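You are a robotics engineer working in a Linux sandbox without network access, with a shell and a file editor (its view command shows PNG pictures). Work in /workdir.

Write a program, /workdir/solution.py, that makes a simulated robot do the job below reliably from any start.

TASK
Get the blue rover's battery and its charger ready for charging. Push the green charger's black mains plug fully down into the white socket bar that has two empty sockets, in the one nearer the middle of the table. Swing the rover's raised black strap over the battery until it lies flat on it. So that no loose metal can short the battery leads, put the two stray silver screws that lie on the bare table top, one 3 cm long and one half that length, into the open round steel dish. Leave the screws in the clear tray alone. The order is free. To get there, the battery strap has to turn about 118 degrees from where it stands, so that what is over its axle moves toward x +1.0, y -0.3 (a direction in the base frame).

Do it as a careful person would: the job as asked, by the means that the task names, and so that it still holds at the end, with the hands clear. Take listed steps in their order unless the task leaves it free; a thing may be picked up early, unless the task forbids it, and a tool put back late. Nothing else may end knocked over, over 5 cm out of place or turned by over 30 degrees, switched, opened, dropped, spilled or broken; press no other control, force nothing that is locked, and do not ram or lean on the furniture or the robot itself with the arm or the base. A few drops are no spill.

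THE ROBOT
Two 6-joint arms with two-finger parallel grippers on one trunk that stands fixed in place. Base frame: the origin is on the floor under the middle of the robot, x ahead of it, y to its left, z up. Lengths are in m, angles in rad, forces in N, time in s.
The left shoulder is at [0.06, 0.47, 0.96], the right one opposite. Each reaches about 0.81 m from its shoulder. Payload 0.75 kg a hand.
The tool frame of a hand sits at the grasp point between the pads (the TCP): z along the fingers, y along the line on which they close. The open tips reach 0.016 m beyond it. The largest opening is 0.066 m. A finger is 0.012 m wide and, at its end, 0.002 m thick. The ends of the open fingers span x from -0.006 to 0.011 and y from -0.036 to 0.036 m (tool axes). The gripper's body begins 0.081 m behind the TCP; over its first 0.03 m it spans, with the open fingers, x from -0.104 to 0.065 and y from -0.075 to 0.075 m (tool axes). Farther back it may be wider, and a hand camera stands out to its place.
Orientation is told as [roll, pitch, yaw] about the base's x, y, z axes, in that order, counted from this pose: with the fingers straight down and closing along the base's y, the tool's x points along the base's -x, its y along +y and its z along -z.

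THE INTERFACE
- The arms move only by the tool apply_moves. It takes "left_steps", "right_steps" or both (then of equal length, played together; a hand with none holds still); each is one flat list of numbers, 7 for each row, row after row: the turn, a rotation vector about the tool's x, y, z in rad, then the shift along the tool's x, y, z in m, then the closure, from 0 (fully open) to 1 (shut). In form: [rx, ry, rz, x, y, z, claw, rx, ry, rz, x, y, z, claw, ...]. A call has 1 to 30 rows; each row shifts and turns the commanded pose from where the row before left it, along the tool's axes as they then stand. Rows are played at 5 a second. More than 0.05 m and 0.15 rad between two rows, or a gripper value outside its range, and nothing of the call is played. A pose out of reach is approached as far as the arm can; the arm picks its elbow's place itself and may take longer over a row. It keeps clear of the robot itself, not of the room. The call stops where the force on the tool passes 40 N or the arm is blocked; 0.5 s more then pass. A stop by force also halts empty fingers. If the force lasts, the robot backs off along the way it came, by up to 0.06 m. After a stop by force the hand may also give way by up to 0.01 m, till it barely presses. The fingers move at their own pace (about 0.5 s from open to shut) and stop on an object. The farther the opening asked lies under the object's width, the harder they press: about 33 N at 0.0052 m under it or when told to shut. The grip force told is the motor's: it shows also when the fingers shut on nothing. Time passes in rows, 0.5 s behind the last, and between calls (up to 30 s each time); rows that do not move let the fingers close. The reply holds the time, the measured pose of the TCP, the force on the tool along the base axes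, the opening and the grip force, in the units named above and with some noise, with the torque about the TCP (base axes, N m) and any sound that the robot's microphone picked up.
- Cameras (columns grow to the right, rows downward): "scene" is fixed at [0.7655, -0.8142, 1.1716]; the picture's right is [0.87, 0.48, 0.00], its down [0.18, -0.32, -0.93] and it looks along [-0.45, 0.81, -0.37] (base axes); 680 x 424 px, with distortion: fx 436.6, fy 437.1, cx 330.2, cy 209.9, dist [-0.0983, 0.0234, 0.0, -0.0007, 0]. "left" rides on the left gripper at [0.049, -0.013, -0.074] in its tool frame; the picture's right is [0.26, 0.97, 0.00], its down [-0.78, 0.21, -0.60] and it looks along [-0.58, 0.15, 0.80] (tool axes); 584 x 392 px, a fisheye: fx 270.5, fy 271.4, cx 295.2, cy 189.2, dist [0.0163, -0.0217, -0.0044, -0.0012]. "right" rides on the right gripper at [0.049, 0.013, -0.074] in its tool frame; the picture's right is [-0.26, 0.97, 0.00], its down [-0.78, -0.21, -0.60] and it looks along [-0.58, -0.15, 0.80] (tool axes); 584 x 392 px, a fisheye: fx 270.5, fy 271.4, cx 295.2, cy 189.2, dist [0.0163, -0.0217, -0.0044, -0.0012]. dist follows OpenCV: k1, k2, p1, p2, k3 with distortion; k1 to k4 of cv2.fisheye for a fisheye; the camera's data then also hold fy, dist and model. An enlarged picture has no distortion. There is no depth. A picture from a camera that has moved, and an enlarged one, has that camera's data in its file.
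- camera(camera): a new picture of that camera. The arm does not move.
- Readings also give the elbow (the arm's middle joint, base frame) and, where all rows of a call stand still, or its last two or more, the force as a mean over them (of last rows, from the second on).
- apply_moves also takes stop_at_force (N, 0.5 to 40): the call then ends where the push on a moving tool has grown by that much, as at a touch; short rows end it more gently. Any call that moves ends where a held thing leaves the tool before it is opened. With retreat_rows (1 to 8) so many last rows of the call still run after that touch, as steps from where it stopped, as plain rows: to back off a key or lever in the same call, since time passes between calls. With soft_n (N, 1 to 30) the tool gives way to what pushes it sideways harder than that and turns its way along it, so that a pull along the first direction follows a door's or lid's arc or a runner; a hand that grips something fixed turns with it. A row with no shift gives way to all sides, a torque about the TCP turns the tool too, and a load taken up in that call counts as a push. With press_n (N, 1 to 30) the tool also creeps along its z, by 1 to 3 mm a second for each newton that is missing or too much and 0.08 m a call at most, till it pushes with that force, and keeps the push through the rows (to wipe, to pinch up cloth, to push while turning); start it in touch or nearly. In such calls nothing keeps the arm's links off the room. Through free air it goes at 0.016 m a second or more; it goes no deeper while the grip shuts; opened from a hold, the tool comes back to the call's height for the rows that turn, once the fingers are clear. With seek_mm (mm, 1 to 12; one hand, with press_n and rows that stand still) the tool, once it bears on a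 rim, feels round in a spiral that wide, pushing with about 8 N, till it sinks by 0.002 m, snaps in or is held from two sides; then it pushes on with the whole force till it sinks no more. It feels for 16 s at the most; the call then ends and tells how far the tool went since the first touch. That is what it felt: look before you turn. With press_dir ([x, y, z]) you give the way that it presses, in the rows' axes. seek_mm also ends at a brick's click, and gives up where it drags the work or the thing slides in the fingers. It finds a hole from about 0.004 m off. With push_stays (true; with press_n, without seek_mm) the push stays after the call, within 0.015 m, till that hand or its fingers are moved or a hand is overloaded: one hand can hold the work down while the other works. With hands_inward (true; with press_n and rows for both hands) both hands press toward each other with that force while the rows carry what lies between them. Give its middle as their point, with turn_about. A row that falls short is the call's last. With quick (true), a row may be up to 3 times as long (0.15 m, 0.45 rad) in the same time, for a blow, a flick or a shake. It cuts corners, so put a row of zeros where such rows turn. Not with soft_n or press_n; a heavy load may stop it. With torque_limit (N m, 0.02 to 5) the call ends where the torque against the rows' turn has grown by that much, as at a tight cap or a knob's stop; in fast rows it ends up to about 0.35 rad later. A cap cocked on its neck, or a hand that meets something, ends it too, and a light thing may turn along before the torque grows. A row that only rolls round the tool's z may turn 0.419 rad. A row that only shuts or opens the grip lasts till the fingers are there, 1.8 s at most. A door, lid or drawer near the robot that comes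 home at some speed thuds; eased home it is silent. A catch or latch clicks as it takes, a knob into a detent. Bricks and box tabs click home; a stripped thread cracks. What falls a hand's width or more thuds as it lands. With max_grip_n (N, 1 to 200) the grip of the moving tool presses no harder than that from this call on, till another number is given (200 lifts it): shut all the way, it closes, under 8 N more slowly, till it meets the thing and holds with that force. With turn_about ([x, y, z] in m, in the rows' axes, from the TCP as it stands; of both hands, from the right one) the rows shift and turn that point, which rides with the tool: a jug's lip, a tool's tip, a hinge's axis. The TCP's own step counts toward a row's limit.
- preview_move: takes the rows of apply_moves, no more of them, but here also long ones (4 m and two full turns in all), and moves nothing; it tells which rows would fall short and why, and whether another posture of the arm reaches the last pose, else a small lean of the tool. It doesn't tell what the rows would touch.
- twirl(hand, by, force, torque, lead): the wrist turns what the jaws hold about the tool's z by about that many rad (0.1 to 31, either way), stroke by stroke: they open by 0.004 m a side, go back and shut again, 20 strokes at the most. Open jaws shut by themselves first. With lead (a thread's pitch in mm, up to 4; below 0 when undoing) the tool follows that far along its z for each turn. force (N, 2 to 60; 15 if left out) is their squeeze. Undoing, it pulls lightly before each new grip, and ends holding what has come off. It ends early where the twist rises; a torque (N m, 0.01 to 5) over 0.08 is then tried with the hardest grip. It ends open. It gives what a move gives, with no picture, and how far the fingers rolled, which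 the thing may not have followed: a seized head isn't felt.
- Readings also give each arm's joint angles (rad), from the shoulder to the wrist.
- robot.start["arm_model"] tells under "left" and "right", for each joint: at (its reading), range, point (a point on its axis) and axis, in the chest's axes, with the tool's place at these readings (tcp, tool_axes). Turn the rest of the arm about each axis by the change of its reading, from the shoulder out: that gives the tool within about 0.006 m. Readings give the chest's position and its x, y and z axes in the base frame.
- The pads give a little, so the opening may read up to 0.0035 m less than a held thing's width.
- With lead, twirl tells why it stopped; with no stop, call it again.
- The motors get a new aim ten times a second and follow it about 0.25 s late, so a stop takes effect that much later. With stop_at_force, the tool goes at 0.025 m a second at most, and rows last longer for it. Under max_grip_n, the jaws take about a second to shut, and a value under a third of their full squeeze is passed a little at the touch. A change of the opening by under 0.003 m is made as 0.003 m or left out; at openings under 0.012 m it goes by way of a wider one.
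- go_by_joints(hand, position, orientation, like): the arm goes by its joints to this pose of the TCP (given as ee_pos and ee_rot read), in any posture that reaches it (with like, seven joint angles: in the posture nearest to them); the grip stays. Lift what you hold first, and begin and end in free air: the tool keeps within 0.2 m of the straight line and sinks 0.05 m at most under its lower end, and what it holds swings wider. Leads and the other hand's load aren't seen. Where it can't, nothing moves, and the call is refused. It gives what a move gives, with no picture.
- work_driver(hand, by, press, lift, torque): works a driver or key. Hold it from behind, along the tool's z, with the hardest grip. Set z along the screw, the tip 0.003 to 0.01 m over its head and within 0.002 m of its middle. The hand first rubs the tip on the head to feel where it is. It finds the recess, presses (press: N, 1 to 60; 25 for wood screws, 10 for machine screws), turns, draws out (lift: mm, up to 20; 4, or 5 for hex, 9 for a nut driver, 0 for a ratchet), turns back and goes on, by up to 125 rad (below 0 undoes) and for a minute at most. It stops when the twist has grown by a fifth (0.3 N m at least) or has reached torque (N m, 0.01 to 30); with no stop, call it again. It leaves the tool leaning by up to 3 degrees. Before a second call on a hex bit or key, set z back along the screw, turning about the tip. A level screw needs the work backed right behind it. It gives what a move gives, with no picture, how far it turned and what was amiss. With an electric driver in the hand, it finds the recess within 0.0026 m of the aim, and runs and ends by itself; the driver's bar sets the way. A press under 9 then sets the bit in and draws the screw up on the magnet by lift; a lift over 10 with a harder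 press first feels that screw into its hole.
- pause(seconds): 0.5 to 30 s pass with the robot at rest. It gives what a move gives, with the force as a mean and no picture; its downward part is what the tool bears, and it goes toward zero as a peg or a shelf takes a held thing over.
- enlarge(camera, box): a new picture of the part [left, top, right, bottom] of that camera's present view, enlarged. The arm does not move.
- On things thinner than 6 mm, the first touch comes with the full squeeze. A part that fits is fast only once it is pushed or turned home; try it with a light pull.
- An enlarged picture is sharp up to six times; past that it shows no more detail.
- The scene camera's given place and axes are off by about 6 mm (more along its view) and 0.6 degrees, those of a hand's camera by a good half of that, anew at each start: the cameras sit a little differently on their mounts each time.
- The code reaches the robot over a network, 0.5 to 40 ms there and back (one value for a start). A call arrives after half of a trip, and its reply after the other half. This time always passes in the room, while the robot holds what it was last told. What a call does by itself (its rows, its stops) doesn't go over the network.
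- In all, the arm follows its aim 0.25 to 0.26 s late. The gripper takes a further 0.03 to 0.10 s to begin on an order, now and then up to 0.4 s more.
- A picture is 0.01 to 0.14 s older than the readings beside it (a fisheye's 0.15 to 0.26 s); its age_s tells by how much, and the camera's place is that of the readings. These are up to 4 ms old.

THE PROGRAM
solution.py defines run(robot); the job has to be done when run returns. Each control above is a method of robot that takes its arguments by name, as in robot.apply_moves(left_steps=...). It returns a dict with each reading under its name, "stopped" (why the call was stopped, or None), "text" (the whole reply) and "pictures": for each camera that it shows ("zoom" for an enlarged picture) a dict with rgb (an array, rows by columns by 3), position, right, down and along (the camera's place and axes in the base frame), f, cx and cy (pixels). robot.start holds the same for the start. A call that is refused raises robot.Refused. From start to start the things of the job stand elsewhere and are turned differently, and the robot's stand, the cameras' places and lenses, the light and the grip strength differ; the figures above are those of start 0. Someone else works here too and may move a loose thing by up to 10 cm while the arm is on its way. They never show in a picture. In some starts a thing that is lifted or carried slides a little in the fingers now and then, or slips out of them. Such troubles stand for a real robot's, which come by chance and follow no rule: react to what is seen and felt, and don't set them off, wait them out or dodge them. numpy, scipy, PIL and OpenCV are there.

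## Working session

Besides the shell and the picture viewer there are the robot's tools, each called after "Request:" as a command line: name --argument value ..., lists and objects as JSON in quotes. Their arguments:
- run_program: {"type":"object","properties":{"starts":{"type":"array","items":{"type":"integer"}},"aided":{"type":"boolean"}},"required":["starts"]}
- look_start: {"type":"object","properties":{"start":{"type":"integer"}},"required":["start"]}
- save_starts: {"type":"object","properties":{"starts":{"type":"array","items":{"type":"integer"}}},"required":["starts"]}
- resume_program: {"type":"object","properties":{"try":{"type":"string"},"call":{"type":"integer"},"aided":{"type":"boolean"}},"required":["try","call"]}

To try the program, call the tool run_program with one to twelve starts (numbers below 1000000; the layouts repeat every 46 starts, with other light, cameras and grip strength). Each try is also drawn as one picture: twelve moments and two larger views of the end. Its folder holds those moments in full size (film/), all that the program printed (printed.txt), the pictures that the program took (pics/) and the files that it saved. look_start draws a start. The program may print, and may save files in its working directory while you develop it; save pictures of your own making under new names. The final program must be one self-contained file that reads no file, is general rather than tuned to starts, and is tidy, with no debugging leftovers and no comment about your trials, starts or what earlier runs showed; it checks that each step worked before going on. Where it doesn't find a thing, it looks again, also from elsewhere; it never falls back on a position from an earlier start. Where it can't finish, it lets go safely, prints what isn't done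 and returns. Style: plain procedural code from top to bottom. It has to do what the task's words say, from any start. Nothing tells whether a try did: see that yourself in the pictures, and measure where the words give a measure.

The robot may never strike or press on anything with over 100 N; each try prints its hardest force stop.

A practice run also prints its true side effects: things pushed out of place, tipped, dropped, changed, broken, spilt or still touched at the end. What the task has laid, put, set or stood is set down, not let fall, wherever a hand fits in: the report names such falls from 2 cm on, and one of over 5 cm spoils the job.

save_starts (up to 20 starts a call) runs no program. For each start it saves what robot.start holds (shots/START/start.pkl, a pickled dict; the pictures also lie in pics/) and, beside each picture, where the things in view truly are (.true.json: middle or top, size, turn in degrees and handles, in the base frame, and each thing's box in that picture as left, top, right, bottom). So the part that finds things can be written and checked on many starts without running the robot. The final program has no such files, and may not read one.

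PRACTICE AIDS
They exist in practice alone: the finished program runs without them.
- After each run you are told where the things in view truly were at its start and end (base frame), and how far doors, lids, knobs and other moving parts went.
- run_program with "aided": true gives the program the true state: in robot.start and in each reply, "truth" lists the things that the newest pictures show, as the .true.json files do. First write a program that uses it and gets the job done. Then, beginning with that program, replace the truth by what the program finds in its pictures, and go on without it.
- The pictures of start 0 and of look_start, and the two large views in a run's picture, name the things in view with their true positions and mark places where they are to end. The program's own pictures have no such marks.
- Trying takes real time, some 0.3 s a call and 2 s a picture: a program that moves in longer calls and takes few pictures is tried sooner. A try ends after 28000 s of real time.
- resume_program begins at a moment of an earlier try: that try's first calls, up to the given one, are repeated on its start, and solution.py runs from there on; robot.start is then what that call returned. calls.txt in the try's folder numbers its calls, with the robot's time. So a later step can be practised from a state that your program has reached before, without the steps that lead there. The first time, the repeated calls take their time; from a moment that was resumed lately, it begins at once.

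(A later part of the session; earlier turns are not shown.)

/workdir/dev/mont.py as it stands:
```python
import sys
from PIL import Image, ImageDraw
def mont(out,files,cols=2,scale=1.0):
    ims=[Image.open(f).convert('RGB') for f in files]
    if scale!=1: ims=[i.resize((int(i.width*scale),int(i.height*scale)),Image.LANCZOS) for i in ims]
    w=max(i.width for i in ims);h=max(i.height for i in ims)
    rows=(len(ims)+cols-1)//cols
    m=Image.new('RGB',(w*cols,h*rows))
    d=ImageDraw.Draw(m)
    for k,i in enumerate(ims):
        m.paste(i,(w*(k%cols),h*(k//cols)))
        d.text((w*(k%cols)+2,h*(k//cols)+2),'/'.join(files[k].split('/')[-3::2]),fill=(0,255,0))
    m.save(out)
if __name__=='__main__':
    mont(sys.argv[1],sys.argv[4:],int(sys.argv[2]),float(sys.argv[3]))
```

View /workdir/dev/a.png

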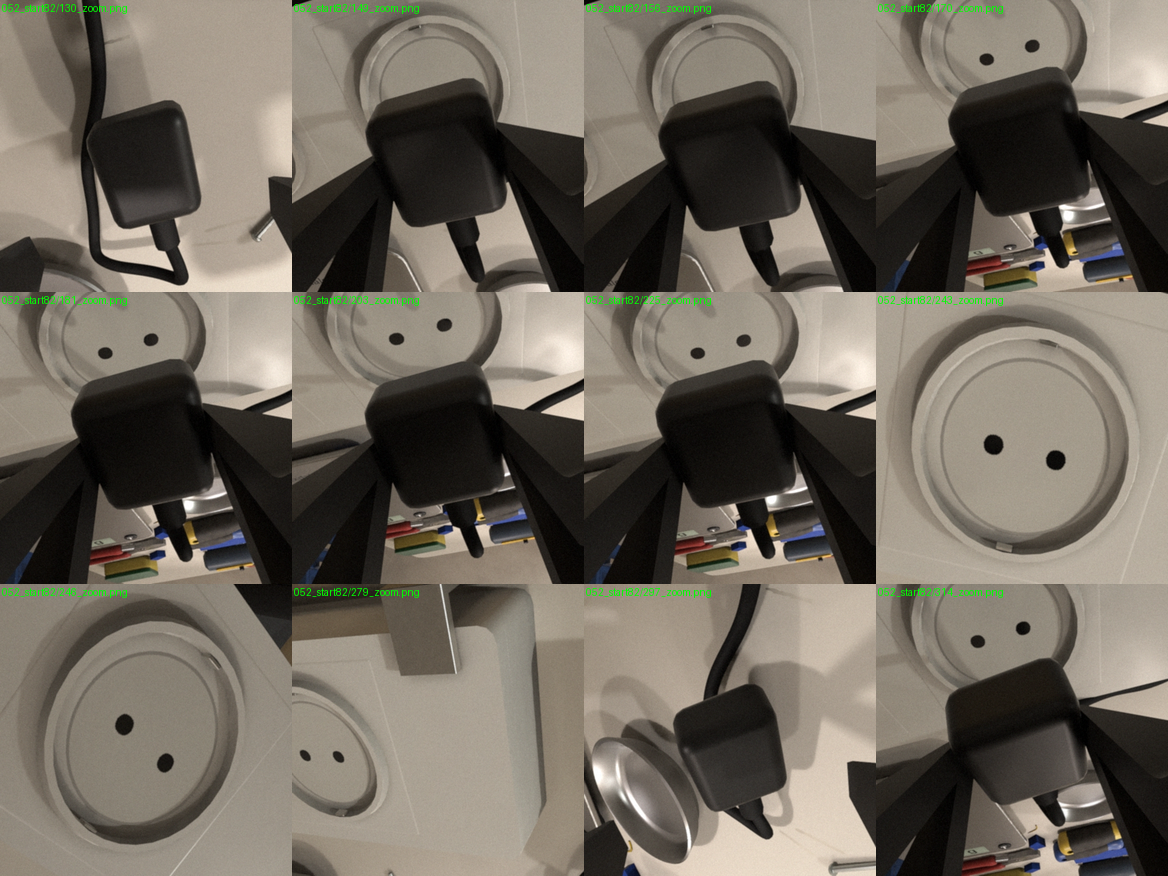

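Request:
run_program --starts '[92,93,94,95,96,97,98,99,100,101,103,104]'

```text
start 92: the program ran to its end; ended at 485 s after 309 calls; force stops 0; side effects: none; picture: runs/053_start92/film.png
truly, at the start (base frame, m): battery charger plug middle [0.516, -0.228, 0.761], turned -20.0 degrees; socket middle [0.402, -0.31, 0.768], turned 90.0 degrees; battery strap middle [0.522, 0.259, 0.88], turned to 120.0 degrees (shut -3.0, open 170.0); long screw middle [0.581, -0.152, 0.742], turned -73.0 degrees; steel parts dish middle [0.619, -0.243, 0.752], turned 154.0 degrees; balance wire middle [0.5, 0.121, 0.798]; balance wire middle [0.503, 0.119, 0.799]; balance board middle [0.39, 0.055, 0.744], turned 90.0 degrees; balance wire middle [0.506, 0.118, 0.798]; start button middle [0.457, -0.038, 0.788], slid to -0.0 (shut 0.0, open 0.002); balance wire middle [0.508, 0.118, 0.798]; balance board lead middle [0.394, 0.011, 0.746]; charge current dial middle [0.458, -0.121, 0.793], turned to 0.0 degrees (shut 0.0, open 180.0); motor nut middle [0.467, 0.236, 0.827], turned 75.0 degrees; battery power lead middle [0.534, 0.092, 0.799]; motor nut middle [0.491, 0.228, 0.827], turned 75.0 degrees
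truly, at the end (base frame, m): battery charger plug middle [0.402, -0.31, 0.781], turned 90.0 degrees; socket middle [0.402, -0.31, 0.768], turned 90.0 degrees; battery strap middle [0.568, 0.246, 0.852], turned to -0.4 degrees (shut -3.0, open 170.0); long screw middle [0.602, -0.24, 0.749], turned -159.0 degrees; steel parts dish middle [0.619, -0.243, 0.752], turned 154.0 degrees; short screw middle [0.621, -0.251, 0.749], turned 24.0 degrees; slotted wall panel middle [0.457, 0.332, 0.849], turned 76.0 degrees; rover battery middle [0.567, 0.267, 0.839], turned 76.0 degrees; battery charger cord middle [0.478, -0.252, 0.768]; rover chassis middle [0.61, 0.397, 0.805], turned 76.0 degrees; organiser lid middle [0.575, 0.623, 0.818], turned to 91.0 degrees (shut 0.0, open 92.0); controller module middle [0.644, 0.338, 0.849], turned 76.0 degrees; terminal block middle [0.502, 0.652, 0.75], turned 33.0 degrees; timber stand middle [0.574, 0.281, 0.776], turned 76.0 degrees; terminal block middle [0.492, 0.684, 0.75], turned 45.0 degrees; kitchen scale middle [0.62, -0.455, 0.749], turned 90.0 degrees
truly, parts that move: battery strap turns from -3 (shut) to 170 (open) degrees: 120 at the start, -0.4 to 120 on the way, -0.4 at the end; start button slides from 0 (shut) to 2 (open) mm: -0 at the start, -0 to -0 on the way, -0 at the end; charge current dial turns from 0 (shut) to 180 (open) degrees: 0 at the start, 0 to 0 on the way, 0 at the end; charger mode switch slides from 0 (shut) to 10 (open) mm: 0 at the start, 0 to 0 on the way, 0 at the end; drive wheel turns from 0 (shut) to 360 (open) degrees: 0 at the start, 0 to 0 on the way, 0 at the end; drive wheel turns from 0 (shut) to 360 (open) degrees: 0 at the start, 0 to 0 on the way, 0 at the end; drive wheel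 turns from 0 (shut) to 360 (open) degrees: 0 at the start, 0 to 0 on the way, 0 at the end; organiser lid turns from 0 (shut) to 92 (open) degrees: 91 at the start, 91 to 91 on the way, 91 at the end

start 93: the program ran to its end; ended at 463 s after 306 calls; force stops 0; side effects: none; picture: runs/053_start93/film.png
truly, at the start (base frame, m): battery charger plug middle [0.551, -0.242, 0.761], turned -173.0 degrees; socket middle [0.402, -0.31, 0.768], turned 90.0 degrees; battery strap middle [0.522, 0.259, 0.88], turned to 120.0 degrees (shut -3.0, open 170.0); long screw middle [0.609, -0.078, 0.742], turned -84.0 degrees; steel parts dish middle [0.649, -0.225, 0.752], turned 78.0 degrees; charge current dial middle [0.458, -0.121, 0.793], turned to 0.0 degrees (shut 0.0, open 180.0); charger mode switch middle [0.457, -0.08, 0.789], slid to 0.0 (shut 0.0, open 0.01); motor nut middle [0.491, 0.228, 0.827], turned 75.0 degrees; balance wire middle [0.5, 0.121, 0.798]; balance wire middle [0.503, 0.119, 0.799]; battery charger middle [0.435, -0.085, 0.762], turned 90.0 degrees; balance wire middle [0.506, 0.118, 0.798]; balance wire middle [0.508, 0.118, 0.798]; start button middle [0.457, -0.038, 0.788], slid to -0.0 (shut 0.0, open 0.002); battery charger cord middle [0.492, -0.199, 0.753]; drive wheel middle [0.443, 0.258, 0.778], turned to 0.0 degrees (shut 0.0, open 360.0)
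truly, at the end (base frame, m): battery charger plug middle [0.402, -0.31, 0.782], turned 90.0 degrees; socket middle [0.402, -0.31, 0.768], turned 90.0 degrees; battery strap middle [0.569, 0.246, 0.852], turned to -0.4 degrees (shut -3.0, open 170.0); long screw middle [0.635, -0.224, 0.749], turned -151.0 degrees; steel parts dish middle [0.649, -0.225, 0.752], turned 78.0 degrees; short screw middle [0.65, -0.233, 0.749], turned -160.0 degrees; slotted wall panel middle [0.458, 0.332, 0.849], turned 76.0 degrees; rover battery middle [0.568, 0.267, 0.839], turned 76.0 degrees; battery charger cord middle [0.453, -0.249, 0.762]; rover chassis middle [0.609, 0.397, 0.805], turned 76.0 degrees; organiser lid middle [0.575, 0.623, 0.818], turned to 91.0 degrees (shut 0.0, open 92.0); controller module middle [0.644, 0.338, 0.849], turned 76.0 degrees; timber stand middle [0.574, 0.281, 0.776], turned 76.0 degrees; terminal block middle [0.502, 0.652, 0.75], turned 33.0 degrees; kitchen scale middle [0.62, -0.455, 0.749], turned 90.0 degrees; terminal block middle [0.492, 0.684, 0.75], turned 45.0 degrees
truly, parts that move: battery strap turns from -3 (shut) to 170 (open) degrees: 120 at the start, -0.4 to 120 on the way, -0.4 at the end; charge current dial turns from 0 (shut) to 180 (open) degrees: 0 at the start, 0 to 0 on the way, 0 at the end; charger mode switch slides from 0 (shut) to 10 (open) mm: 0 at the start, 0 to 0 on the way, 0 at the end; start button slides from 0 (shut) to 2 (open) mm: -0 at the start, -0 to -0 on the way, -0 at the end; drive wheel turns from 0 (shut) to 360 (open) degrees: 0 at the start, 0 to 0 on the way, 0 at the end; drive wheel turns from 0 (shut) to 360 (open) degrees: 0 at the start, 0 to 0 on the way, 0 at the end; drive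 wheel turns from 0 (shut) to 360 (open) degrees: 0 at the start, 0 to 0 on the way, 0 at the end; organiser lid turns from 0 (shut) to 92 (open) degrees: 91 at the start, 91 to 91 on the way, 91 at the end

start 94: the program ran to its end; ended at 437 s after 280 calls; force stops 0; side effects: none; picture: runs/053_start94/film.png
truly, at the start (base frame, m): battery charger plug middle [0.479, -0.255, 0.761], turned 48.0 degrees; socket middle [0.352, -0.26, 0.768], turned 90.0 degrees; battery strap middle [0.472, 0.309, 0.88], turned to 120.0 degrees (shut -3.0, open 170.0); long screw middle [0.528, -0.125, 0.742], turned -172.0 degrees; steel parts dish middle [0.59, -0.2, 0.752], turned 90.0 degrees; short screw middle [0.532, -0.286, 0.742], turned 72.0 degrees; balance wire middle [0.45, 0.171, 0.798]; balance wire middle [0.453, 0.169, 0.799]; motor nut middle [0.417, 0.286, 0.827], turned 75.0 degrees; balance wire middle [0.456, 0.168, 0.798]; balance wire middle [0.458, 0.168, 0.798]; motor nut middle [0.441, 0.278, 0.827], turned 75.0 degrees; battery power lead middle [0.484, 0.142, 0.799]; motor nut middle [0.426, 0.315, 0.827], turned 75.0 degrees; start button middle [0.407, 0.012, 0.788], slid to -0.0 (shut 0.0, open 0.002); battery return lead middle [0.495, 0.14, 0.796]
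truly, at the end (base frame, m): battery charger plug middle [0.352, -0.26, 0.781], turned 90.0 degrees; socket middle [0.352, -0.26, 0.768], turned 90.0 degrees; battery strap middle [0.52, 0.296, 0.852], turned to -0.4 degrees (shut -3.0, open 170.0); long screw middle [0.586, -0.213, 0.749], turned -151.0 degrees; steel parts dish middle [0.59, -0.2, 0.752], turned 90.0 degrees; short screw middle [0.586, -0.193, 0.749], turned 28.0 degrees; slotted wall panel middle [0.408, 0.381, 0.849], turned 76.0 degrees; motor nut middle [0.419, 0.284, 0.827], turned 76.0 degrees; rover battery middle [0.519, 0.316, 0.839], turned 76.0 degrees; rover chassis middle [0.56, 0.447, 0.805], turned 76.0 degrees; controller module middle [0.595, 0.388, 0.849], turned 76.0 degrees; timber stand middle [0.525, 0.331, 0.776], turned 76.0 degrees; organiser lid middle [0.525, 0.673, 0.818], turned to 91.0 degrees (shut 0.0, open 92.0); kitchen scale middle [0.57, -0.405, 0.749], turned 90.0 degrees; battery charger cord middle [0.409, -0.207, 0.757]; balance wire middle [0.451, 0.17, 0.799]
truly, parts that move: battery strap turns from -3 (shut) to 170 (open) degrees: 120 at the start, -0.4 to 120 on the way, -0.4 at the end; start button slides from 0 (shut) to 2 (open) mm: -0 at the start, -0 to -0 on the way, -0 at the end; charger mode switch slides from 0 (shut) to 10 (open) mm: 0 at the start, 0 to 0 on the way, 0 at the end; drive wheel turns from 0 (shut) to 360 (open) degrees: 0 at the start, 0 to 0 on the way, 0 at the end; organiser lid turns from 0 (shut) to 92 (open) degrees: 91 at the start, 91 to 91 on the way, 91 at the end; test button slides from 0 (shut) to 1 (open) mm: -0 at the start, -0 to -0 on the way, -0 at the end; charge current dial turns from 0 (shut) to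 180 (open) degrees: 0 at the start, 0 to 0 on the way, 0 at the end; main switch slides from 0 (shut) to 10 (open) mm: 0 at the start, 0 to 0 on the way, 0 at the end

start 95: the program ran to its end; ended at 456 s after 299 calls; force stops 0; side effects: none; picture: runs/053_start95/film.png
truly, at the start (base frame, m): battery charger plug middle [0.48, -0.364, 0.761], turned 118.0 degrees; socket middle [0.352, -0.36, 0.768], turned 90.0 degrees; battery strap middle [0.472, 0.209, 0.88], turned to 120.0 degrees (shut -3.0, open 170.0); steel parts dish middle [0.577, -0.263, 0.752], turned -128.0 degrees; short screw middle [0.548, -0.382, 0.742], turned -9.0 degrees; motor nut middle [0.417, 0.186, 0.827], turned 75.0 degrees; balance wire middle [0.45, 0.071, 0.798]; balance wire middle [0.453, 0.069, 0.799]; balance wire middle [0.456, 0.068, 0.798]; balance wire middle [0.458, 0.068, 0.798]; motor nut middle [0.441, 0.178, 0.827], turned 75.0 degrees; balance board middle [0.34, 0.005, 0.744], turned 90.0 degrees; start button middle [0.407, -0.088, 0.788], slid to -0.0 (shut 0.0, open 0.002); motor nut middle [0.426, 0.215, 0.827], turned 75.0 degrees; battery power lead middle [0.484, 0.042, 0.799]; balance board lead middle [0.344, -0.039, 0.746]
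truly, at the end (base frame, m): battery charger plug middle [0.352, -0.36, 0.781], turned 90.0 degrees; socket middle [0.352, -0.36, 0.768], turned 90.0 degrees; battery strap middle [0.519, 0.195, 0.852], turned to -0.4 degrees (shut -3.0, open 170.0); long screw middle [0.57, -0.277, 0.749], turned -160.0 degrees; steel parts dish middle [0.577, -0.263, 0.752], turned -128.0 degrees; short screw middle [0.57, -0.251, 0.749], turned 11.0 degrees; slotted wall panel middle [0.408, 0.281, 0.849], turned 76.0 degrees; organiser lid middle [0.525, 0.573, 0.818], turned to 91.0 degrees (shut 0.0, open 92.0); battery charger cord middle [0.427, -0.302, 0.764]; motor nut middle [0.427, 0.212, 0.827], turned 76.0 degrees; motor nut middle [0.452, 0.207, 0.827], turned 76.0 degrees; motor nut middle [0.419, 0.184, 0.827], turned 76.0 degrees; rover battery middle [0.518, 0.216, 0.839], turned 76.0 degrees; rover chassis middle [0.56, 0.346, 0.805], turned 76.0 degrees; controller module middle [0.594, 0.288, 0.849], turned 76.0 degrees; terminal block middle [0.442, 0.634, 0.75], turned 45.0 degrees
truly, parts that move: battery strap turns from -3 (shut) to 170 (open) degrees: 120 at the start, -0.4 to 120 on the way, -0.4 at the end; start button slides from 0 (shut) to 2 (open) mm: -0 at the start, -0 to -0 on the way, -0 at the end; drive wheel turns from 0 (shut) to 360 (open) degrees: 0 at the start, 0 to 0 on the way, 0 at the end; reverse switch slides from 0 (shut) to 3 (open) mm: 0 at the start, 0 to 0 on the way, 0 at the end; organiser lid turns from 0 (shut) to 92 (open) degrees: 91 at the start, 91 to 91 on the way, 91 at the end; drive wheel turns from 0 (shut) to 360 (open) degrees: 0 at the start, 0 to 0 on the way, 0 at the end; drive wheel turns from 0 (shut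) to 360 (open) degrees: 0 at the start, 0 to 0 on the way, 0 at the end; charge current dial turns from 0 (shut) to 180 (open) degrees: 0 at the start, 0 to 0 on the way, 0 at the end

start 96: the program ran to its end; ended at 468 s after 297 calls; force stops 0; side effects: none; picture: runs/053_start96/film.png
truly, at the start (base frame, m): battery charger plug middle [0.48, -0.298, 0.761], turned 52.0 degrees; socket middle [0.352, -0.36, 0.768], turned 90.0 degrees; battery strap middle [0.472, 0.209, 0.88], turned to 120.0 degrees (shut -3.0, open 170.0); long screw middle [0.615, -0.144, 0.742], turned 157.0 degrees; steel parts dish middle [0.577, -0.314, 0.752], turned -9.0 degrees; charge current dial middle [0.408, -0.171, 0.793], turned to 0.0 degrees (shut 0.0, open 180.0); charger mode switch middle [0.407, -0.13, 0.789], slid to 0.0 (shut 0.0, open 0.01); balance wire middle [0.45, 0.071, 0.798]; start button middle [0.407, -0.088, 0.788], slid to -0.0 (shut 0.0, open 0.002); balance wire middle [0.453, 0.069, 0.799]; balance board middle [0.34, 0.005, 0.744], turned 90.0 degrees; balance wire middle [0.456, 0.068, 0.798]; balance wire middle [0.458, 0.068, 0.798]; battery charger middle [0.385, -0.135, 0.762], turned 90.0 degrees; balance board lead middle [0.344, -0.039, 0.746]; motor nut middle [0.416, 0.186, 0.827], turned 75.0 degrees
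truly, at the end (base frame, m): battery charger plug middle [0.352, -0.36, 0.781], turned 90.0 degrees; socket middle [0.352, -0.36, 0.768], turned 90.0 degrees; battery strap middle [0.519, 0.196, 0.852], turned to -0.4 degrees (shut -3.0, open 170.0); long screw middle [0.567, -0.326, 0.749], turned -163.0 degrees; steel parts dish middle [0.578, -0.314, 0.752], turned -9.0 degrees; short screw middle [0.572, -0.308, 0.749], turned -161.0 degrees; slotted wall panel middle [0.408, 0.281, 0.849], turned 76.0 degrees; battery charger cord middle [0.43, -0.297, 0.769]; organiser lid middle [0.525, 0.573, 0.818], turned to 91.0 degrees (shut 0.0, open 92.0); motor nut middle [0.427, 0.213, 0.827], turned 76.0 degrees; motor nut middle [0.451, 0.208, 0.827], turned 76.0 degrees; motor nut middle [0.418, 0.184, 0.827], turned 76.0 degrees; terminal block middle [0.452, 0.602, 0.75], turned 33.0 degrees; rover battery middle [0.518, 0.216, 0.839], turned 76.0 degrees; rover chassis middle [0.559, 0.347, 0.805], turned 76.0 degrees; drive wheel middle [0.394, 0.206, 0.778], turned to 0.0 degrees (shut 0.0, open 360.0)
truly, parts that move: battery strap turns from -3 (shut) to 170 (open) degrees: 120 at the start, -0.4 to 120 on the way, -0.4 at the end; charge current dial turns from 0 (shut) to 180 (open) degrees: 0 at the start, 0 to 0 on the way, 0 at the end; charger mode switch slides from 0 (shut) to 10 (open) mm: 0 at the start, 0 to 0 on the way, 0 at the end; start button slides from 0 (shut) to 2 (open) mm: -0 at the start, -0 to -0 on the way, -0 at the end; drive wheel turns from 0 (shut) to 360 (open) degrees: 0 at the start, 0 to 0 on the way, 0 at the end; drive wheel turns from 0 (shut) to 360 (open) degrees: 0 at the start, 0 to 0 on the way, 0 at the end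; drive wheel turns from 0 (shut) to 360 (open) degrees: 0 at the start, 0 to 0 on the way, 0 at the end; organiser lid turns from 0 (shut) to 92 (open) degrees: 91 at the start, 91 to 91 on the way, 91 at the end

start 97: the program ran to its end; ended at 463 s after 298 calls; force stops 0; side effects: none; picture: runs/053_start97/film.png
truly, at the start (base frame, m): battery charger plug middle [0.5, -0.276, 0.761], turned -136.0 degrees; socket middle [0.352, -0.31, 0.768], turned 90.0 degrees; battery strap middle [0.472, 0.259, 0.88], turned to 120.0 degrees (shut -3.0, open 170.0); long screw middle [0.63, -0.076, 0.742], turned 10.0 degrees; steel parts dish middle [0.588, -0.169, 0.752], turned -144.0 degrees; short screw middle [0.592, -0.352, 0.742], turned -1.0 degrees; start button middle [0.407, -0.038, 0.788], slid to -0.0 (shut 0.0, open 0.002); balance board middle [0.34, 0.055, 0.744], turned 90.0 degrees; balance wire middle [0.45, 0.121, 0.798]; balance board lead middle [0.344, 0.011, 0.746]; balance wire middle [0.453, 0.119, 0.799]; balance wire middle [0.456, 0.118, 0.798]; balance wire middle [0.458, 0.118, 0.798]; charger mode switch middle [0.407, -0.08, 0.789], slid to 0.0 (shut 0.0, open 0.01); battery power lead middle [0.484, 0.092, 0.799]; battery charger middle [0.385, -0.085, 0.762], turned 90.0 degrees
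truly, at the end (base frame, m): battery charger plug middle [0.352, -0.31, 0.781], turned 90.0 degrees; socket middle [0.352, -0.31, 0.768], turned 90.0 degrees; battery strap middle [0.519, 0.246, 0.852], turned to -0.4 degrees (shut -3.0, open 170.0); long screw middle [0.582, -0.163, 0.749], turned 27.0 degrees; steel parts dish middle [0.588, -0.169, 0.752], turned -144.0 degrees; short screw middle [0.585, -0.178, 0.754], turned -133.0 degrees; slotted wall panel middle [0.407, 0.332, 0.849], turned 76.0 degrees; motor nut middle [0.427, 0.263, 0.827], turned 76.0 degrees; motor nut middle [0.418, 0.235, 0.827], turned 76.0 degrees; motor nut middle [0.443, 0.227, 0.827], turned 76.0 degrees; organiser lid middle [0.525, 0.623, 0.818], turned to 91.0 degrees (shut 0.0, open 92.0); rover battery middle [0.517, 0.267, 0.839], turned 76.0 degrees; drive wheel middle [0.394, 0.256, 0.778], turned to 0.0 degrees (shut 0.0, open 360.0); rover chassis middle [0.559, 0.397, 0.805], turned 76.0 degrees; controller module middle [0.594, 0.338, 0.849], turned 76.0 degrees; battery charger cord middle [0.413, -0.256, 0.758]
truly, parts that move: battery strap turns from -3 (shut) to 170 (open) degrees: 120 at the start, -0.4 to 120 on the way, -0.4 at the end; start button slides from 0 (shut) to 2 (open) mm: -0 at the start, -0 to -0 on the way, -0 at the end; charger mode switch slides from 0 (shut) to 10 (open) mm: 0 at the start, 0 to 0 on the way, 0 at the end; drive wheel turns from 0 (shut) to 360 (open) degrees: 0 at the start, 0 to 0 on the way, 0 at the end; drive wheel turns from 0 (shut) to 360 (open) degrees: 0 at the start, 0 to 0 on the way, 0 at the end; drive wheel turns from 0 (shut) to 360 (open) degrees: 0 at the start, 0 to 0 on the way, 0 at the end;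 organiser lid turns from 0 (shut) to 92 (open) degrees: 91 at the start, 91 to 91 on the way, 91 at the end; drive wheel turns from 0 (shut) to 360 (open) degrees: 0 at the start, 0 to 0 on the way, 0 at the end

start 98: the program ran to its end; ended at 450 s after 285 calls; force stops 0; side effects: none; picture: runs/053_start98/film.png
truly, at the start (base frame, m): battery charger plug middle [0.506, -0.276, 0.761], turned -4.0 degrees; socket middle [0.352, -0.36, 0.768], turned 90.0 degrees; battery strap middle [0.472, 0.209, 0.88], turned to 120.0 degrees (shut -3.0, open 170.0); steel parts dish middle [0.59, -0.3, 0.752], turned 90.0 degrees; short screw middle [0.637, -0.37, 0.742], turned 110.0 degrees; charge current dial middle [0.408, -0.171, 0.793], turned to 0.0 degrees (shut 0.0, open 180.0); charger mode switch middle [0.407, -0.13, 0.789], slid to 0.0 (shut 0.0, open 0.01); battery charger middle [0.385, -0.135, 0.762], turned 90.0 degrees; motor nut middle [0.417, 0.186, 0.827], turned 75.0 degrees; battery charger cord middle [0.458, -0.291, 0.754]; start button middle [0.407, -0.088, 0.788], slid to -0.0 (shut 0.0, open 0.002); motor nut middle [0.441, 0.178, 0.827], turned 75.0 degrees; balance wire middle [0.45, 0.071, 0.798]; balance wire middle [0.453, 0.069, 0.799]; balance wire middle [0.456, 0.068, 0.798]; balance wire middle [0.458, 0.068, 0.798]
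truly, at the end (base frame, m): battery charger plug middle [0.352, -0.36, 0.782], turned 90.0 degrees; socket middle [0.352, -0.36, 0.768], turned 90.0 degrees; battery strap middle [0.519, 0.196, 0.852], turned to -0.4 degrees (shut -3.0, open 170.0); long screw middle [0.603, -0.305, 0.749], turned 16.0 degrees; steel parts dish middle [0.59, -0.3, 0.752], turned 90.0 degrees; short screw middle [0.588, -0.298, 0.749], turned -167.0 degrees; slotted wall panel middle [0.407, 0.282, 0.849], turned 76.0 degrees; organiser lid middle [0.525, 0.573, 0.818], turned to 91.0 degrees (shut 0.0, open 92.0); battery charger cord middle [0.411, -0.308, 0.76]; motor nut middle [0.427, 0.213, 0.827], turned 76.0 degrees; motor nut middle [0.451, 0.208, 0.827], turned 76.0 degrees; motor nut middle [0.418, 0.184, 0.827], turned 76.0 degrees; rover battery middle [0.517, 0.216, 0.839], turned 76.0 degrees; rover chassis middle [0.559, 0.347, 0.805], turned 76.0 degrees; motor nut middle [0.443, 0.176, 0.827], turned 76.0 degrees; terminal block middle [0.442, 0.634, 0.75], turned 45.0 degrees
truly, parts that move: battery strap turns from -3 (shut) to 170 (open) degrees: 120 at the start, -0.4 to 120 on the way, -0.4 at the end; charge current dial turns from 0 (shut) to 180 (open) degrees: 0 at the start, 0 to 0 on the way, 0 at the end; charger mode switch slides from 0 (shut) to 10 (open) mm: 0 at the start, 0 to 0 on the way, 0 at the end; start button slides from 0 (shut) to 2 (open) mm: -0 at the start, -0 to -0 on the way, -0 at the end; drive wheel turns from 0 (shut) to 360 (open) degrees: 0 at the start, 0 to 0 on the way, 0 at the end; drive wheel turns from 0 (shut) to 360 (open) degrees: 0 at the start, 0 to 0 on the way, 0 at the end; drive wheel turns from 0 (shut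) to 360 (open) degrees: 0 at the start, 0 to 0 on the way, 0 at the end; organiser lid turns from 0 (shut) to 92 (open) degrees: 91 at the start, 91 to 91 on the way, 91 at the end

start 99: the program ran to its end; ended at 454 s after 285 calls; force stops 0; side effects: none; picture: runs/053_start99/film.png
truly, at the start (base frame, m): battery charger plug middle [0.459, -0.246, 0.761], turned -2.0 degrees; socket middle [0.352, -0.31, 0.768], turned 90.0 degrees; battery strap middle [0.472, 0.259, 0.88], turned to 120.0 degrees (shut -3.0, open 170.0); long screw middle [0.521, -0.081, 0.742], turned -150.0 degrees; steel parts dish middle [0.58, -0.255, 0.752], turned 174.0 degrees; charge current dial middle [0.408, -0.121, 0.793], turned to 0.0 degrees (shut 0.0, open 180.0); start button middle [0.407, -0.038, 0.788], slid to -0.0 (shut 0.0, open 0.002); balance wire middle [0.45, 0.121, 0.798]; balance wire middle [0.453, 0.119, 0.799]; charger mode switch middle [0.407, -0.08, 0.789], slid to 0.0 (shut 0.0, open 0.01); balance wire middle [0.456, 0.118, 0.798]; balance board middle [0.34, 0.055, 0.744], turned 90.0 degrees; balance wire middle [0.458, 0.118, 0.798]; motor nut middle [0.417, 0.236, 0.827], turned 75.0 degrees; balance board lead middle [0.344, 0.011, 0.746]; motor nut middle [0.441, 0.228, 0.827], turned 75.0 degrees
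truly, at the end (base frame, m): battery charger plug middle [0.352, -0.31, 0.782], turned 90.0 degrees; socket middle [0.352, -0.31, 0.768], turned 90.0 degrees; battery strap middle [0.519, 0.246, 0.852], turned to -0.4 degrees (shut -3.0, open 170.0); long screw middle [0.575, -0.268, 0.749], turned -157.0 degrees; steel parts dish middle [0.58, -0.255, 0.752], turned 174.0 degrees; short screw middle [0.577, -0.25, 0.749], turned 26.0 degrees; slotted wall panel middle [0.408, 0.332, 0.849], turned 76.0 degrees; motor nut middle [0.427, 0.263, 0.827], turned 76.0 degrees; motor nut middle [0.418, 0.235, 0.827], turned 76.0 degrees; motor nut middle [0.443, 0.226, 0.827], turned 76.0 degrees; rover battery middle [0.518, 0.267, 0.839], turned 76.0 degrees; rover chassis middle [0.56, 0.397, 0.805], turned 76.0 degrees; battery charger cord middle [0.429, -0.251, 0.767]; controller module middle [0.594, 0.338, 0.849], turned 76.0 degrees; organiser lid middle [0.525, 0.623, 0.818], turned to 91.0 degrees (shut 0.0, open 92.0); timber stand middle [0.524, 0.281, 0.776], turned 76.0 degrees
truly, parts that move: battery strap turns from -3 (shut) to 170 (open) degrees: 120 at the start, -0.4 to 120 on the way, -0.4 at the end; charge current dial turns from 0 (shut) to 180 (open) degrees: 0 at the start, 0 to 0 on the way, 0 at the end; start button slides from 0 (shut) to 2 (open) mm: -0 at the start, -0 to -0 on the way, -0 at the end; charger mode switch slides from 0 (shut) to 10 (open) mm: 0 at the start, 0 to 0 on the way, 0 at the end; drive wheel turns from 0 (shut) to 360 (open) degrees: 0 at the start, 0 to 0 on the way, 0 at the end; organiser lid turns from 0 (shut) to 92 (open) degrees: 91 at the start, 91 to 91 on the way, 91 at the end; main switch slides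 from 0 (shut) to 10 (open) mm: 0 at the start, 0 to 0 on the way, 0 at the end; kitchen scale tare button slides from 0 (shut) to 2 (open) mm: -0 at the start, -0 to -0 on the way, -0 at the end

start 100: the program ran to its end; ended at 448 s after 296 calls; force stops 0; side effects: none; picture: runs/053_start100/film.png
truly, at the start (base frame, m): battery charger plug middle [0.45, -0.195, 0.761], turned 15.0 degrees; socket middle [0.352, -0.21, 0.768], turned 90.0 degrees; battery strap middle [0.472, 0.359, 0.88], turned to 120.0 degrees (shut -3.0, open 170.0); long screw middle [0.559, 0.009, 0.742], turned -132.0 degrees; steel parts dish middle [0.567, -0.087, 0.752], turned 127.0 degrees; charge current dial middle [0.408, -0.021, 0.793], turned to 0.0 degrees (shut 0.0, open 180.0); charger mode switch middle [0.407, 0.02, 0.789], slid to 0.0 (shut 0.0, open 0.01); battery charger cord middle [0.448, -0.159, 0.753]; battery charger middle [0.385, 0.015, 0.762], turned 90.0 degrees; start button middle [0.407, 0.062, 0.788], slid to -0.0 (shut 0.0, open 0.002); balance wire middle [0.45, 0.221, 0.798]; balance wire middle [0.453, 0.219, 0.799]; balance wire middle [0.456, 0.218, 0.798]; balance wire middle [0.458, 0.218, 0.798]; battery power lead middle [0.484, 0.192, 0.799]; motor nut middle [0.441, 0.328, 0.827], turned 75.0 degrees
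truly, at the end (base frame, m): battery charger plug middle [0.352, -0.21, 0.781], turned 90.0 degrees; socket middle [0.352, -0.21, 0.768], turned 90.0 degrees; battery strap middle [0.52, 0.346, 0.852], turned to -0.4 degrees (shut -3.0, open 170.0); long screw middle [0.55, -0.09, 0.749], turned -145.0 degrees; steel parts dish middle [0.567, -0.087, 0.752], turned 127.0 degrees; short screw middle [0.572, -0.093, 0.749], turned 35.0 degrees; slotted wall panel middle [0.408, 0.431, 0.849], turned 76.0 degrees; motor nut middle [0.428, 0.363, 0.827], turned 76.0 degrees; motor nut middle [0.419, 0.334, 0.827], turned 76.0 degrees; rover battery middle [0.518, 0.367, 0.839], turned 76.0 degrees; rover chassis middle [0.56, 0.497, 0.805], turned 76.0 degrees; controller module middle [0.595, 0.438, 0.849], turned 76.0 degrees; timber stand middle [0.525, 0.381, 0.776], turned 76.0 degrees; balance wire middle [0.451, 0.22, 0.798]; balance wire middle [0.454, 0.218, 0.799]; balance wire middle [0.457, 0.218, 0.799]
truly, parts that move: battery strap turns from -3 (shut) to 170 (open) degrees: 120 at the start, -0.4 to 120 on the way, -0.4 at the end; charge current dial turns from 0 (shut) to 180 (open) degrees: 0 at the start, 0 to 0 on the way, 0 at the end; charger mode switch slides from 0 (shut) to 10 (open) mm: 0 at the start, 0 to 0 on the way, 0 at the end; start button slides from 0 (shut) to 2 (open) mm: -0 at the start, -0 to -0 on the way, -0 at the end; main switch slides from 0 (shut) to 10 (open) mm: 0 at the start, 0 to 0 on the way, 0 at the end; drive wheel turns from 0 (shut) to 360 (open) degrees: 0 at the start, 0 to 0 on the way, 0 at the end; organiser lid turns from 0 (shut) to 92 (open) degrees: 91 at the start, 91 to 91 on the way, 91 at the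 end; drive wheel turns from 0 (shut) to 360 (open) degrees: 0 at the start, 0 to 0 on the way, 0 at the end

start 101: the program ran to its end; ended at 446 s after 285 calls; force stops 0; side effects: none; picture: runs/053_start101/film.png
truly, at the start (base frame, m): battery charger plug middle [0.464, -0.23, 0.761], turned 104.0 degrees; socket middle [0.352, -0.31, 0.768], turned 90.0 degrees; battery strap middle [0.472, 0.259, 0.88], turned to 120.0 degrees (shut -3.0, open 170.0); long screw middle [0.618, -0.096, 0.742], turned -113.0 degrees; steel parts dish middle [0.577, -0.235, 0.752], turned -173.0 degrees; short screw middle [0.491, -0.284, 0.742], turned -129.0 degrees; balance wire middle [0.45, 0.121, 0.798]; balance wire middle [0.453, 0.119, 0.799]; balance wire middle [0.456, 0.118, 0.798]; balance wire middle [0.458, 0.118, 0.798]; battery power lead middle [0.484, 0.092, 0.799]; drive wheel middle [0.393, 0.258, 0.778], turned to 0.0 degrees (shut 0.0, open 360.0); slotted wall panel middle [0.407, 0.334, 0.849], turned 75.0 degrees; battery return lead middle [0.495, 0.09, 0.796]; balance board middle [0.34, 0.055, 0.744], turned 90.0 degrees; start button middle [0.407, -0.038, 0.788], slid to -0.0 (shut 0.0, open 0.002)
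truly, at the end (base frame, m): battery charger plug middle [0.352, -0.31, 0.781], turned 90.0 degrees; socket middle [0.352, -0.31, 0.768], turned 90.0 degrees; battery strap middle [0.519, 0.246, 0.852], turned to -0.4 degrees (shut -3.0, open 170.0); long screw middle [0.562, -0.234, 0.749], turned -155.0 degrees; steel parts dish middle [0.577, -0.235, 0.752], turned -173.0 degrees; short screw middle [0.578, -0.245, 0.749], turned -163.0 degrees; slotted wall panel middle [0.408, 0.332, 0.849], turned 76.0 degrees; motor nut middle [0.427, 0.263, 0.827], turned 76.0 degrees; motor nut middle [0.418, 0.235, 0.827], turned 76.0 degrees; rover battery middle [0.518, 0.267, 0.839], turned 76.0 degrees; drive wheel middle [0.394, 0.256, 0.778], turned to 0.0 degrees (shut 0.0, open 360.0); rover chassis middle [0.559, 0.397, 0.805], turned 76.0 degrees; organiser lid middle [0.525, 0.623, 0.818], turned to 91.0 degrees (shut 0.0, open 92.0); controller module middle [0.594, 0.338, 0.849], turned 76.0 degrees; battery charger cord middle [0.407, -0.259, 0.758]; timber stand middle [0.524, 0.281, 0.776], turned 76.0 degrees
truly, parts that move: battery strap turns from -3 (shut) to 170 (open) degrees: 120 at the start, -0.4 to 120 on the way, -0.4 at the end; drive wheel turns from 0 (shut) to 360 (open) degrees: 0 at the start, 0 to 0 on the way, 0 at the end; start button slides from 0 (shut) to 2 (open) mm: -0 at the start, -0 to -0 on the way, -0 at the end; charger mode switch slides from 0 (shut) to 10 (open) mm: 0 at the start, 0 to 0 on the way, 0 at the end; drive wheel turns from 0 (shut) to 360 (open) degrees: 0 at the start, 0 to 0 on the way, 0 at the end; drive wheel turns from 0 (shut) to 360 (open) degrees: 0 at the start, 0 to 0 on the way, 0 at the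 end; organiser lid turns from 0 (shut) to 92 (open) degrees: 91 at the start, 91 to 91 on the way, 91 at the end; drive wheel turns from 0 (shut) to 360 (open) degrees: 0 at the start, 0 to 0 on the way, 0 at the end

start 103: the program ran to its end; ended at 491 s after 316 calls; force stops 1, the hardest at 40 N; side effects: none; picture: runs/053_start103/film.png
truly, at the start (base frame, m): battery charger plug middle [0.474, -0.25, 0.761], turned -39.0 degrees; socket middle [0.352, -0.31, 0.768], turned 90.0 degrees; battery strap middle [0.472, 0.259, 0.88], turned to 120.0 degrees (shut -3.0, open 170.0); long screw middle [0.574, -0.101, 0.742], turned -176.0 degrees; steel parts dish middle [0.559, -0.23, 0.752], turned 92.0 degrees; short screw middle [0.474, -0.204, 0.742], turned -51.0 degrees; balance wire middle [0.45, 0.121, 0.798]; balance wire middle [0.453, 0.119, 0.799]; balance wire middle [0.456, 0.118, 0.798]; balance wire middle [0.458, 0.118, 0.798]; slotted wall panel middle [0.407, 0.334, 0.849], turned 75.0 degrees; battery power lead middle [0.484, 0.092, 0.799]; drive wheel middle [0.393, 0.258, 0.778], turned to 0.0 degrees (shut 0.0, open 360.0); battery return lead middle [0.495, 0.09, 0.796]; rover battery middle [0.516, 0.268, 0.839], turned 75.0 degrees; balance board middle [0.34, 0.055, 0.744], turned 90.0 degrees
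truly, at the end (base frame, m): battery charger plug middle [0.352, -0.31, 0.782], turned 90.0 degrees; socket middle [0.352, -0.31, 0.768], turned 90.0 degrees; battery strap middle [0.517, 0.247, 0.852], turned to -0.4 degrees (shut -3.0, open 170.0); long screw middle [0.551, -0.243, 0.749], turned -156.0 degrees; steel parts dish middle [0.559, -0.23, 0.752], turned 92.0 degrees; short screw middle [0.559, -0.22, 0.749], turned 15.0 degrees; slotted wall panel middle [0.407, 0.333, 0.849], turned 75.0 degrees; motor nut middle [0.426, 0.265, 0.827], turned 75.0 degrees; motor nut middle [0.417, 0.236, 0.827], turned 75.0 degrees; organiser lid middle [0.525, 0.623, 0.818], turned to 91.0 degrees (shut 0.0, open 92.0); rover battery middle [0.516, 0.268, 0.839], turned 75.0 degrees; drive wheel middle [0.393, 0.258, 0.778], turned to 0.0 degrees (shut 0.0, open 360.0); rover chassis middle [0.559, 0.397, 0.805], turned 75.0 degrees; controller module middle [0.594, 0.338, 0.849], turned 75.0 degrees; battery charger cord middle [0.432, -0.244, 0.773]; terminal block middle [0.452, 0.652, 0.75], turned 33.0 degrees
truly, parts that move: battery strap turns from -3 (shut) to 170 (open) degrees: 120 at the start, -0.4 to 120 on the way, -0.4 at the end; drive wheel turns from 0 (shut) to 360 (open) degrees: 0 at the start, 0 to 0 on the way, 0 at the end; start button slides from 0 (shut) to 2 (open) mm: -0 at the start, -0 to -0 on the way, -0 at the end; charger mode switch slides from 0 (shut) to 10 (open) mm: 0 at the start, 0 to 0 on the way, 0 at the end; drive wheel turns from 0 (shut) to 360 (open) degrees: 0 at the start, 0 to 0 on the way, 0 at the end; drive wheel turns from 0 (shut) to 360 (open) degrees: 0 at the start, 0 to 0 on the way, 0 at the end;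 organiser lid turns from 0 (shut) to 92 (open) degrees: 91 at the start, 91 to 91 on the way, 91 at the end; charge current dial turns from 0 (shut) to 180 (open) degrees: 0 at the start, 0 to 0 on the way, 0 at the end

start 104: the program ran to its end; ended at 550 s after 380 calls; force stops 0; side effects: none; picture: runs/053_start104/film.png
truly, at the start (base frame, m): battery charger plug middle [0.526, -0.213, 0.761], turned 85.0 degrees; socket middle [0.402, -0.31, 0.768], turned 90.0 degrees; battery strap middle [0.522, 0.259, 0.88], turned to 120.0 degrees (shut -3.0, open 170.0); long screw middle [0.672, -0.165, 0.742], turned -48.0 degrees; steel parts dish middle [0.627, -0.238, 0.752], turned 5.0 degrees; short screw middle [0.612, -0.317, 0.742], turned 169.0 degrees; motor nut middle [0.467, 0.236, 0.827], turned 75.0 degrees; motor nut middle [0.491, 0.228, 0.827], turned 75.0 degrees; balance wire middle [0.5, 0.121, 0.798]; balance wire middle [0.503, 0.119, 0.799]; balance wire middle [0.506, 0.118, 0.798]; motor nut middle [0.476, 0.265, 0.827], turned 75.0 degrees; balance wire middle [0.508, 0.118, 0.798]; balance board middle [0.39, 0.055, 0.744], turned 90.0 degrees; balance board lead middle [0.394, 0.011, 0.746]; drive wheel middle [0.443, 0.258, 0.778], turned to 0.0 degrees (shut 0.0, open 360.0)
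truly, at the end (base frame, m): battery charger plug middle [0.402, -0.31, 0.782], turned 90.0 degrees; socket middle [0.402, -0.31, 0.768], turned 90.0 degrees; battery strap middle [0.569, 0.246, 0.852], turned to -0.4 degrees (shut -3.0, open 170.0); long screw middle [0.637, -0.245, 0.749], turned 22.0 degrees; steel parts dish middle [0.627, -0.238, 0.752], turned 5.0 degrees; short screw middle [0.625, -0.232, 0.749], turned -154.0 degrees; slotted wall panel middle [0.458, 0.331, 0.849], turned 76.0 degrees; drive wheel middle [0.444, 0.255, 0.778], turned to 0.0 degrees (shut 0.0, open 360.0); battery charger cord middle [0.456, -0.259, 0.759]; rover battery middle [0.568, 0.266, 0.839], turned 76.0 degrees; organiser lid middle [0.575, 0.623, 0.818], turned to 91.0 degrees (shut 0.0, open 92.0); rover chassis middle [0.61, 0.397, 0.805], turned 76.0 degrees; controller module middle [0.645, 0.338, 0.849], turned 76.0 degrees; terminal block middle [0.502, 0.652, 0.75], turned 33.0 degrees; timber stand middle [0.574, 0.281, 0.776], turned 76.0 degrees; terminal block middle [0.492, 0.684, 0.75], turned 45.0 degrees
truly, parts that move: battery strap turns from -3 (shut) to 170 (open) degrees: 120 at the start, -0.4 to 120 on the way, -0.4 at the end; drive wheel turns from 0 (shut) to 360 (open) degrees: 0 at the start, 0 to 0 on the way, 0 at the end; start button slides from 0 (shut) to 2 (open) mm: -0 at the start, -0 to -0 on the way, -0 at the end; organiser lid turns from 0 (shut) to 92 (open) degrees: 91 at the start, 91 to 91 on the way, 91 at the end; drive wheel turns from 0 (shut) to 360 (open) degrees: 0 at the start, 0 to 0 on the way, 0 at the end; drive wheel turns from 0 (shut) to 360 (open) degrees: 0 at the start, 0 to 0 on the way, 0 at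 the end; drive wheel turns from 0 (shut) to 360 (open) degrees: 0 at the start, 0 to 0 on the way, 0 at the end; drive wheel turns from 0 (shut) to 360 (open) degrees: 0 at the start, 0 to 0 on the way, 0 at the end
```

```bash
cd /workdir && for d in runs/053_start*; do echo -n "$(basename $d):$(wc -c < $d/printed.txt) "; done; echo; A=$(ls runs/053_start97/pics/*.png | tail -4); python3 dev/mont.py dev/a.png 4 0.5 $A; ls runs/053_start104/pics | grep png | sed -n 26,100p | tr '\n' ' '; B=$(ls runs/053_start104/pics/*.png | sed -n 33,56p); python3 dev/mont.py dev/b.png 6 0.36 $B
```

```text
053_start100:0 053_start101:0 053_start103:0 053_start104:0 053_start92:0 053_start93:0 053_start94:0 053_start95:0 053_start96:0 053_start97:0 053_start98:0 053_start99:0 
105_right.png 109_zoom.png 112_zoom.png 116_zoom.png 119_zoom.png 123_zoom.png 126_zoom.png 136_zoom.png 160_zoom.png 164_zoom.png 167_zoom.png 171_right.png 174_right.png 177_right.png 181_zoom.png 184_zoom.png 187_zoom.png 191_zoom.png 194_zoom.png 197_zoom.png 201_zoom.png 204_zoom.png 207_zoom.png 217_zoom.png 234_zoom.png 279_zoom.png 283_zoom.png 286_zoom.png 289_zoom.png 292_zoom.png 295_zoom.png 299_zoom.png 302_zoom.png 305_zoom.png 308_zoom.png 311_zoom.png 315_zoom.png 318_zoom.png 321_zoom.png 324_zoom.png 328_zoom.png 331_zoom.png 334_zoom.png 338_zoom.png 359_right.png 368_zoom.png 371_zoom.png 374_zoom.png 377_zoom.png 380_zoom.png 388_zoom.png 409_right.png 417_zoom.png 420_zoom.png 
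```

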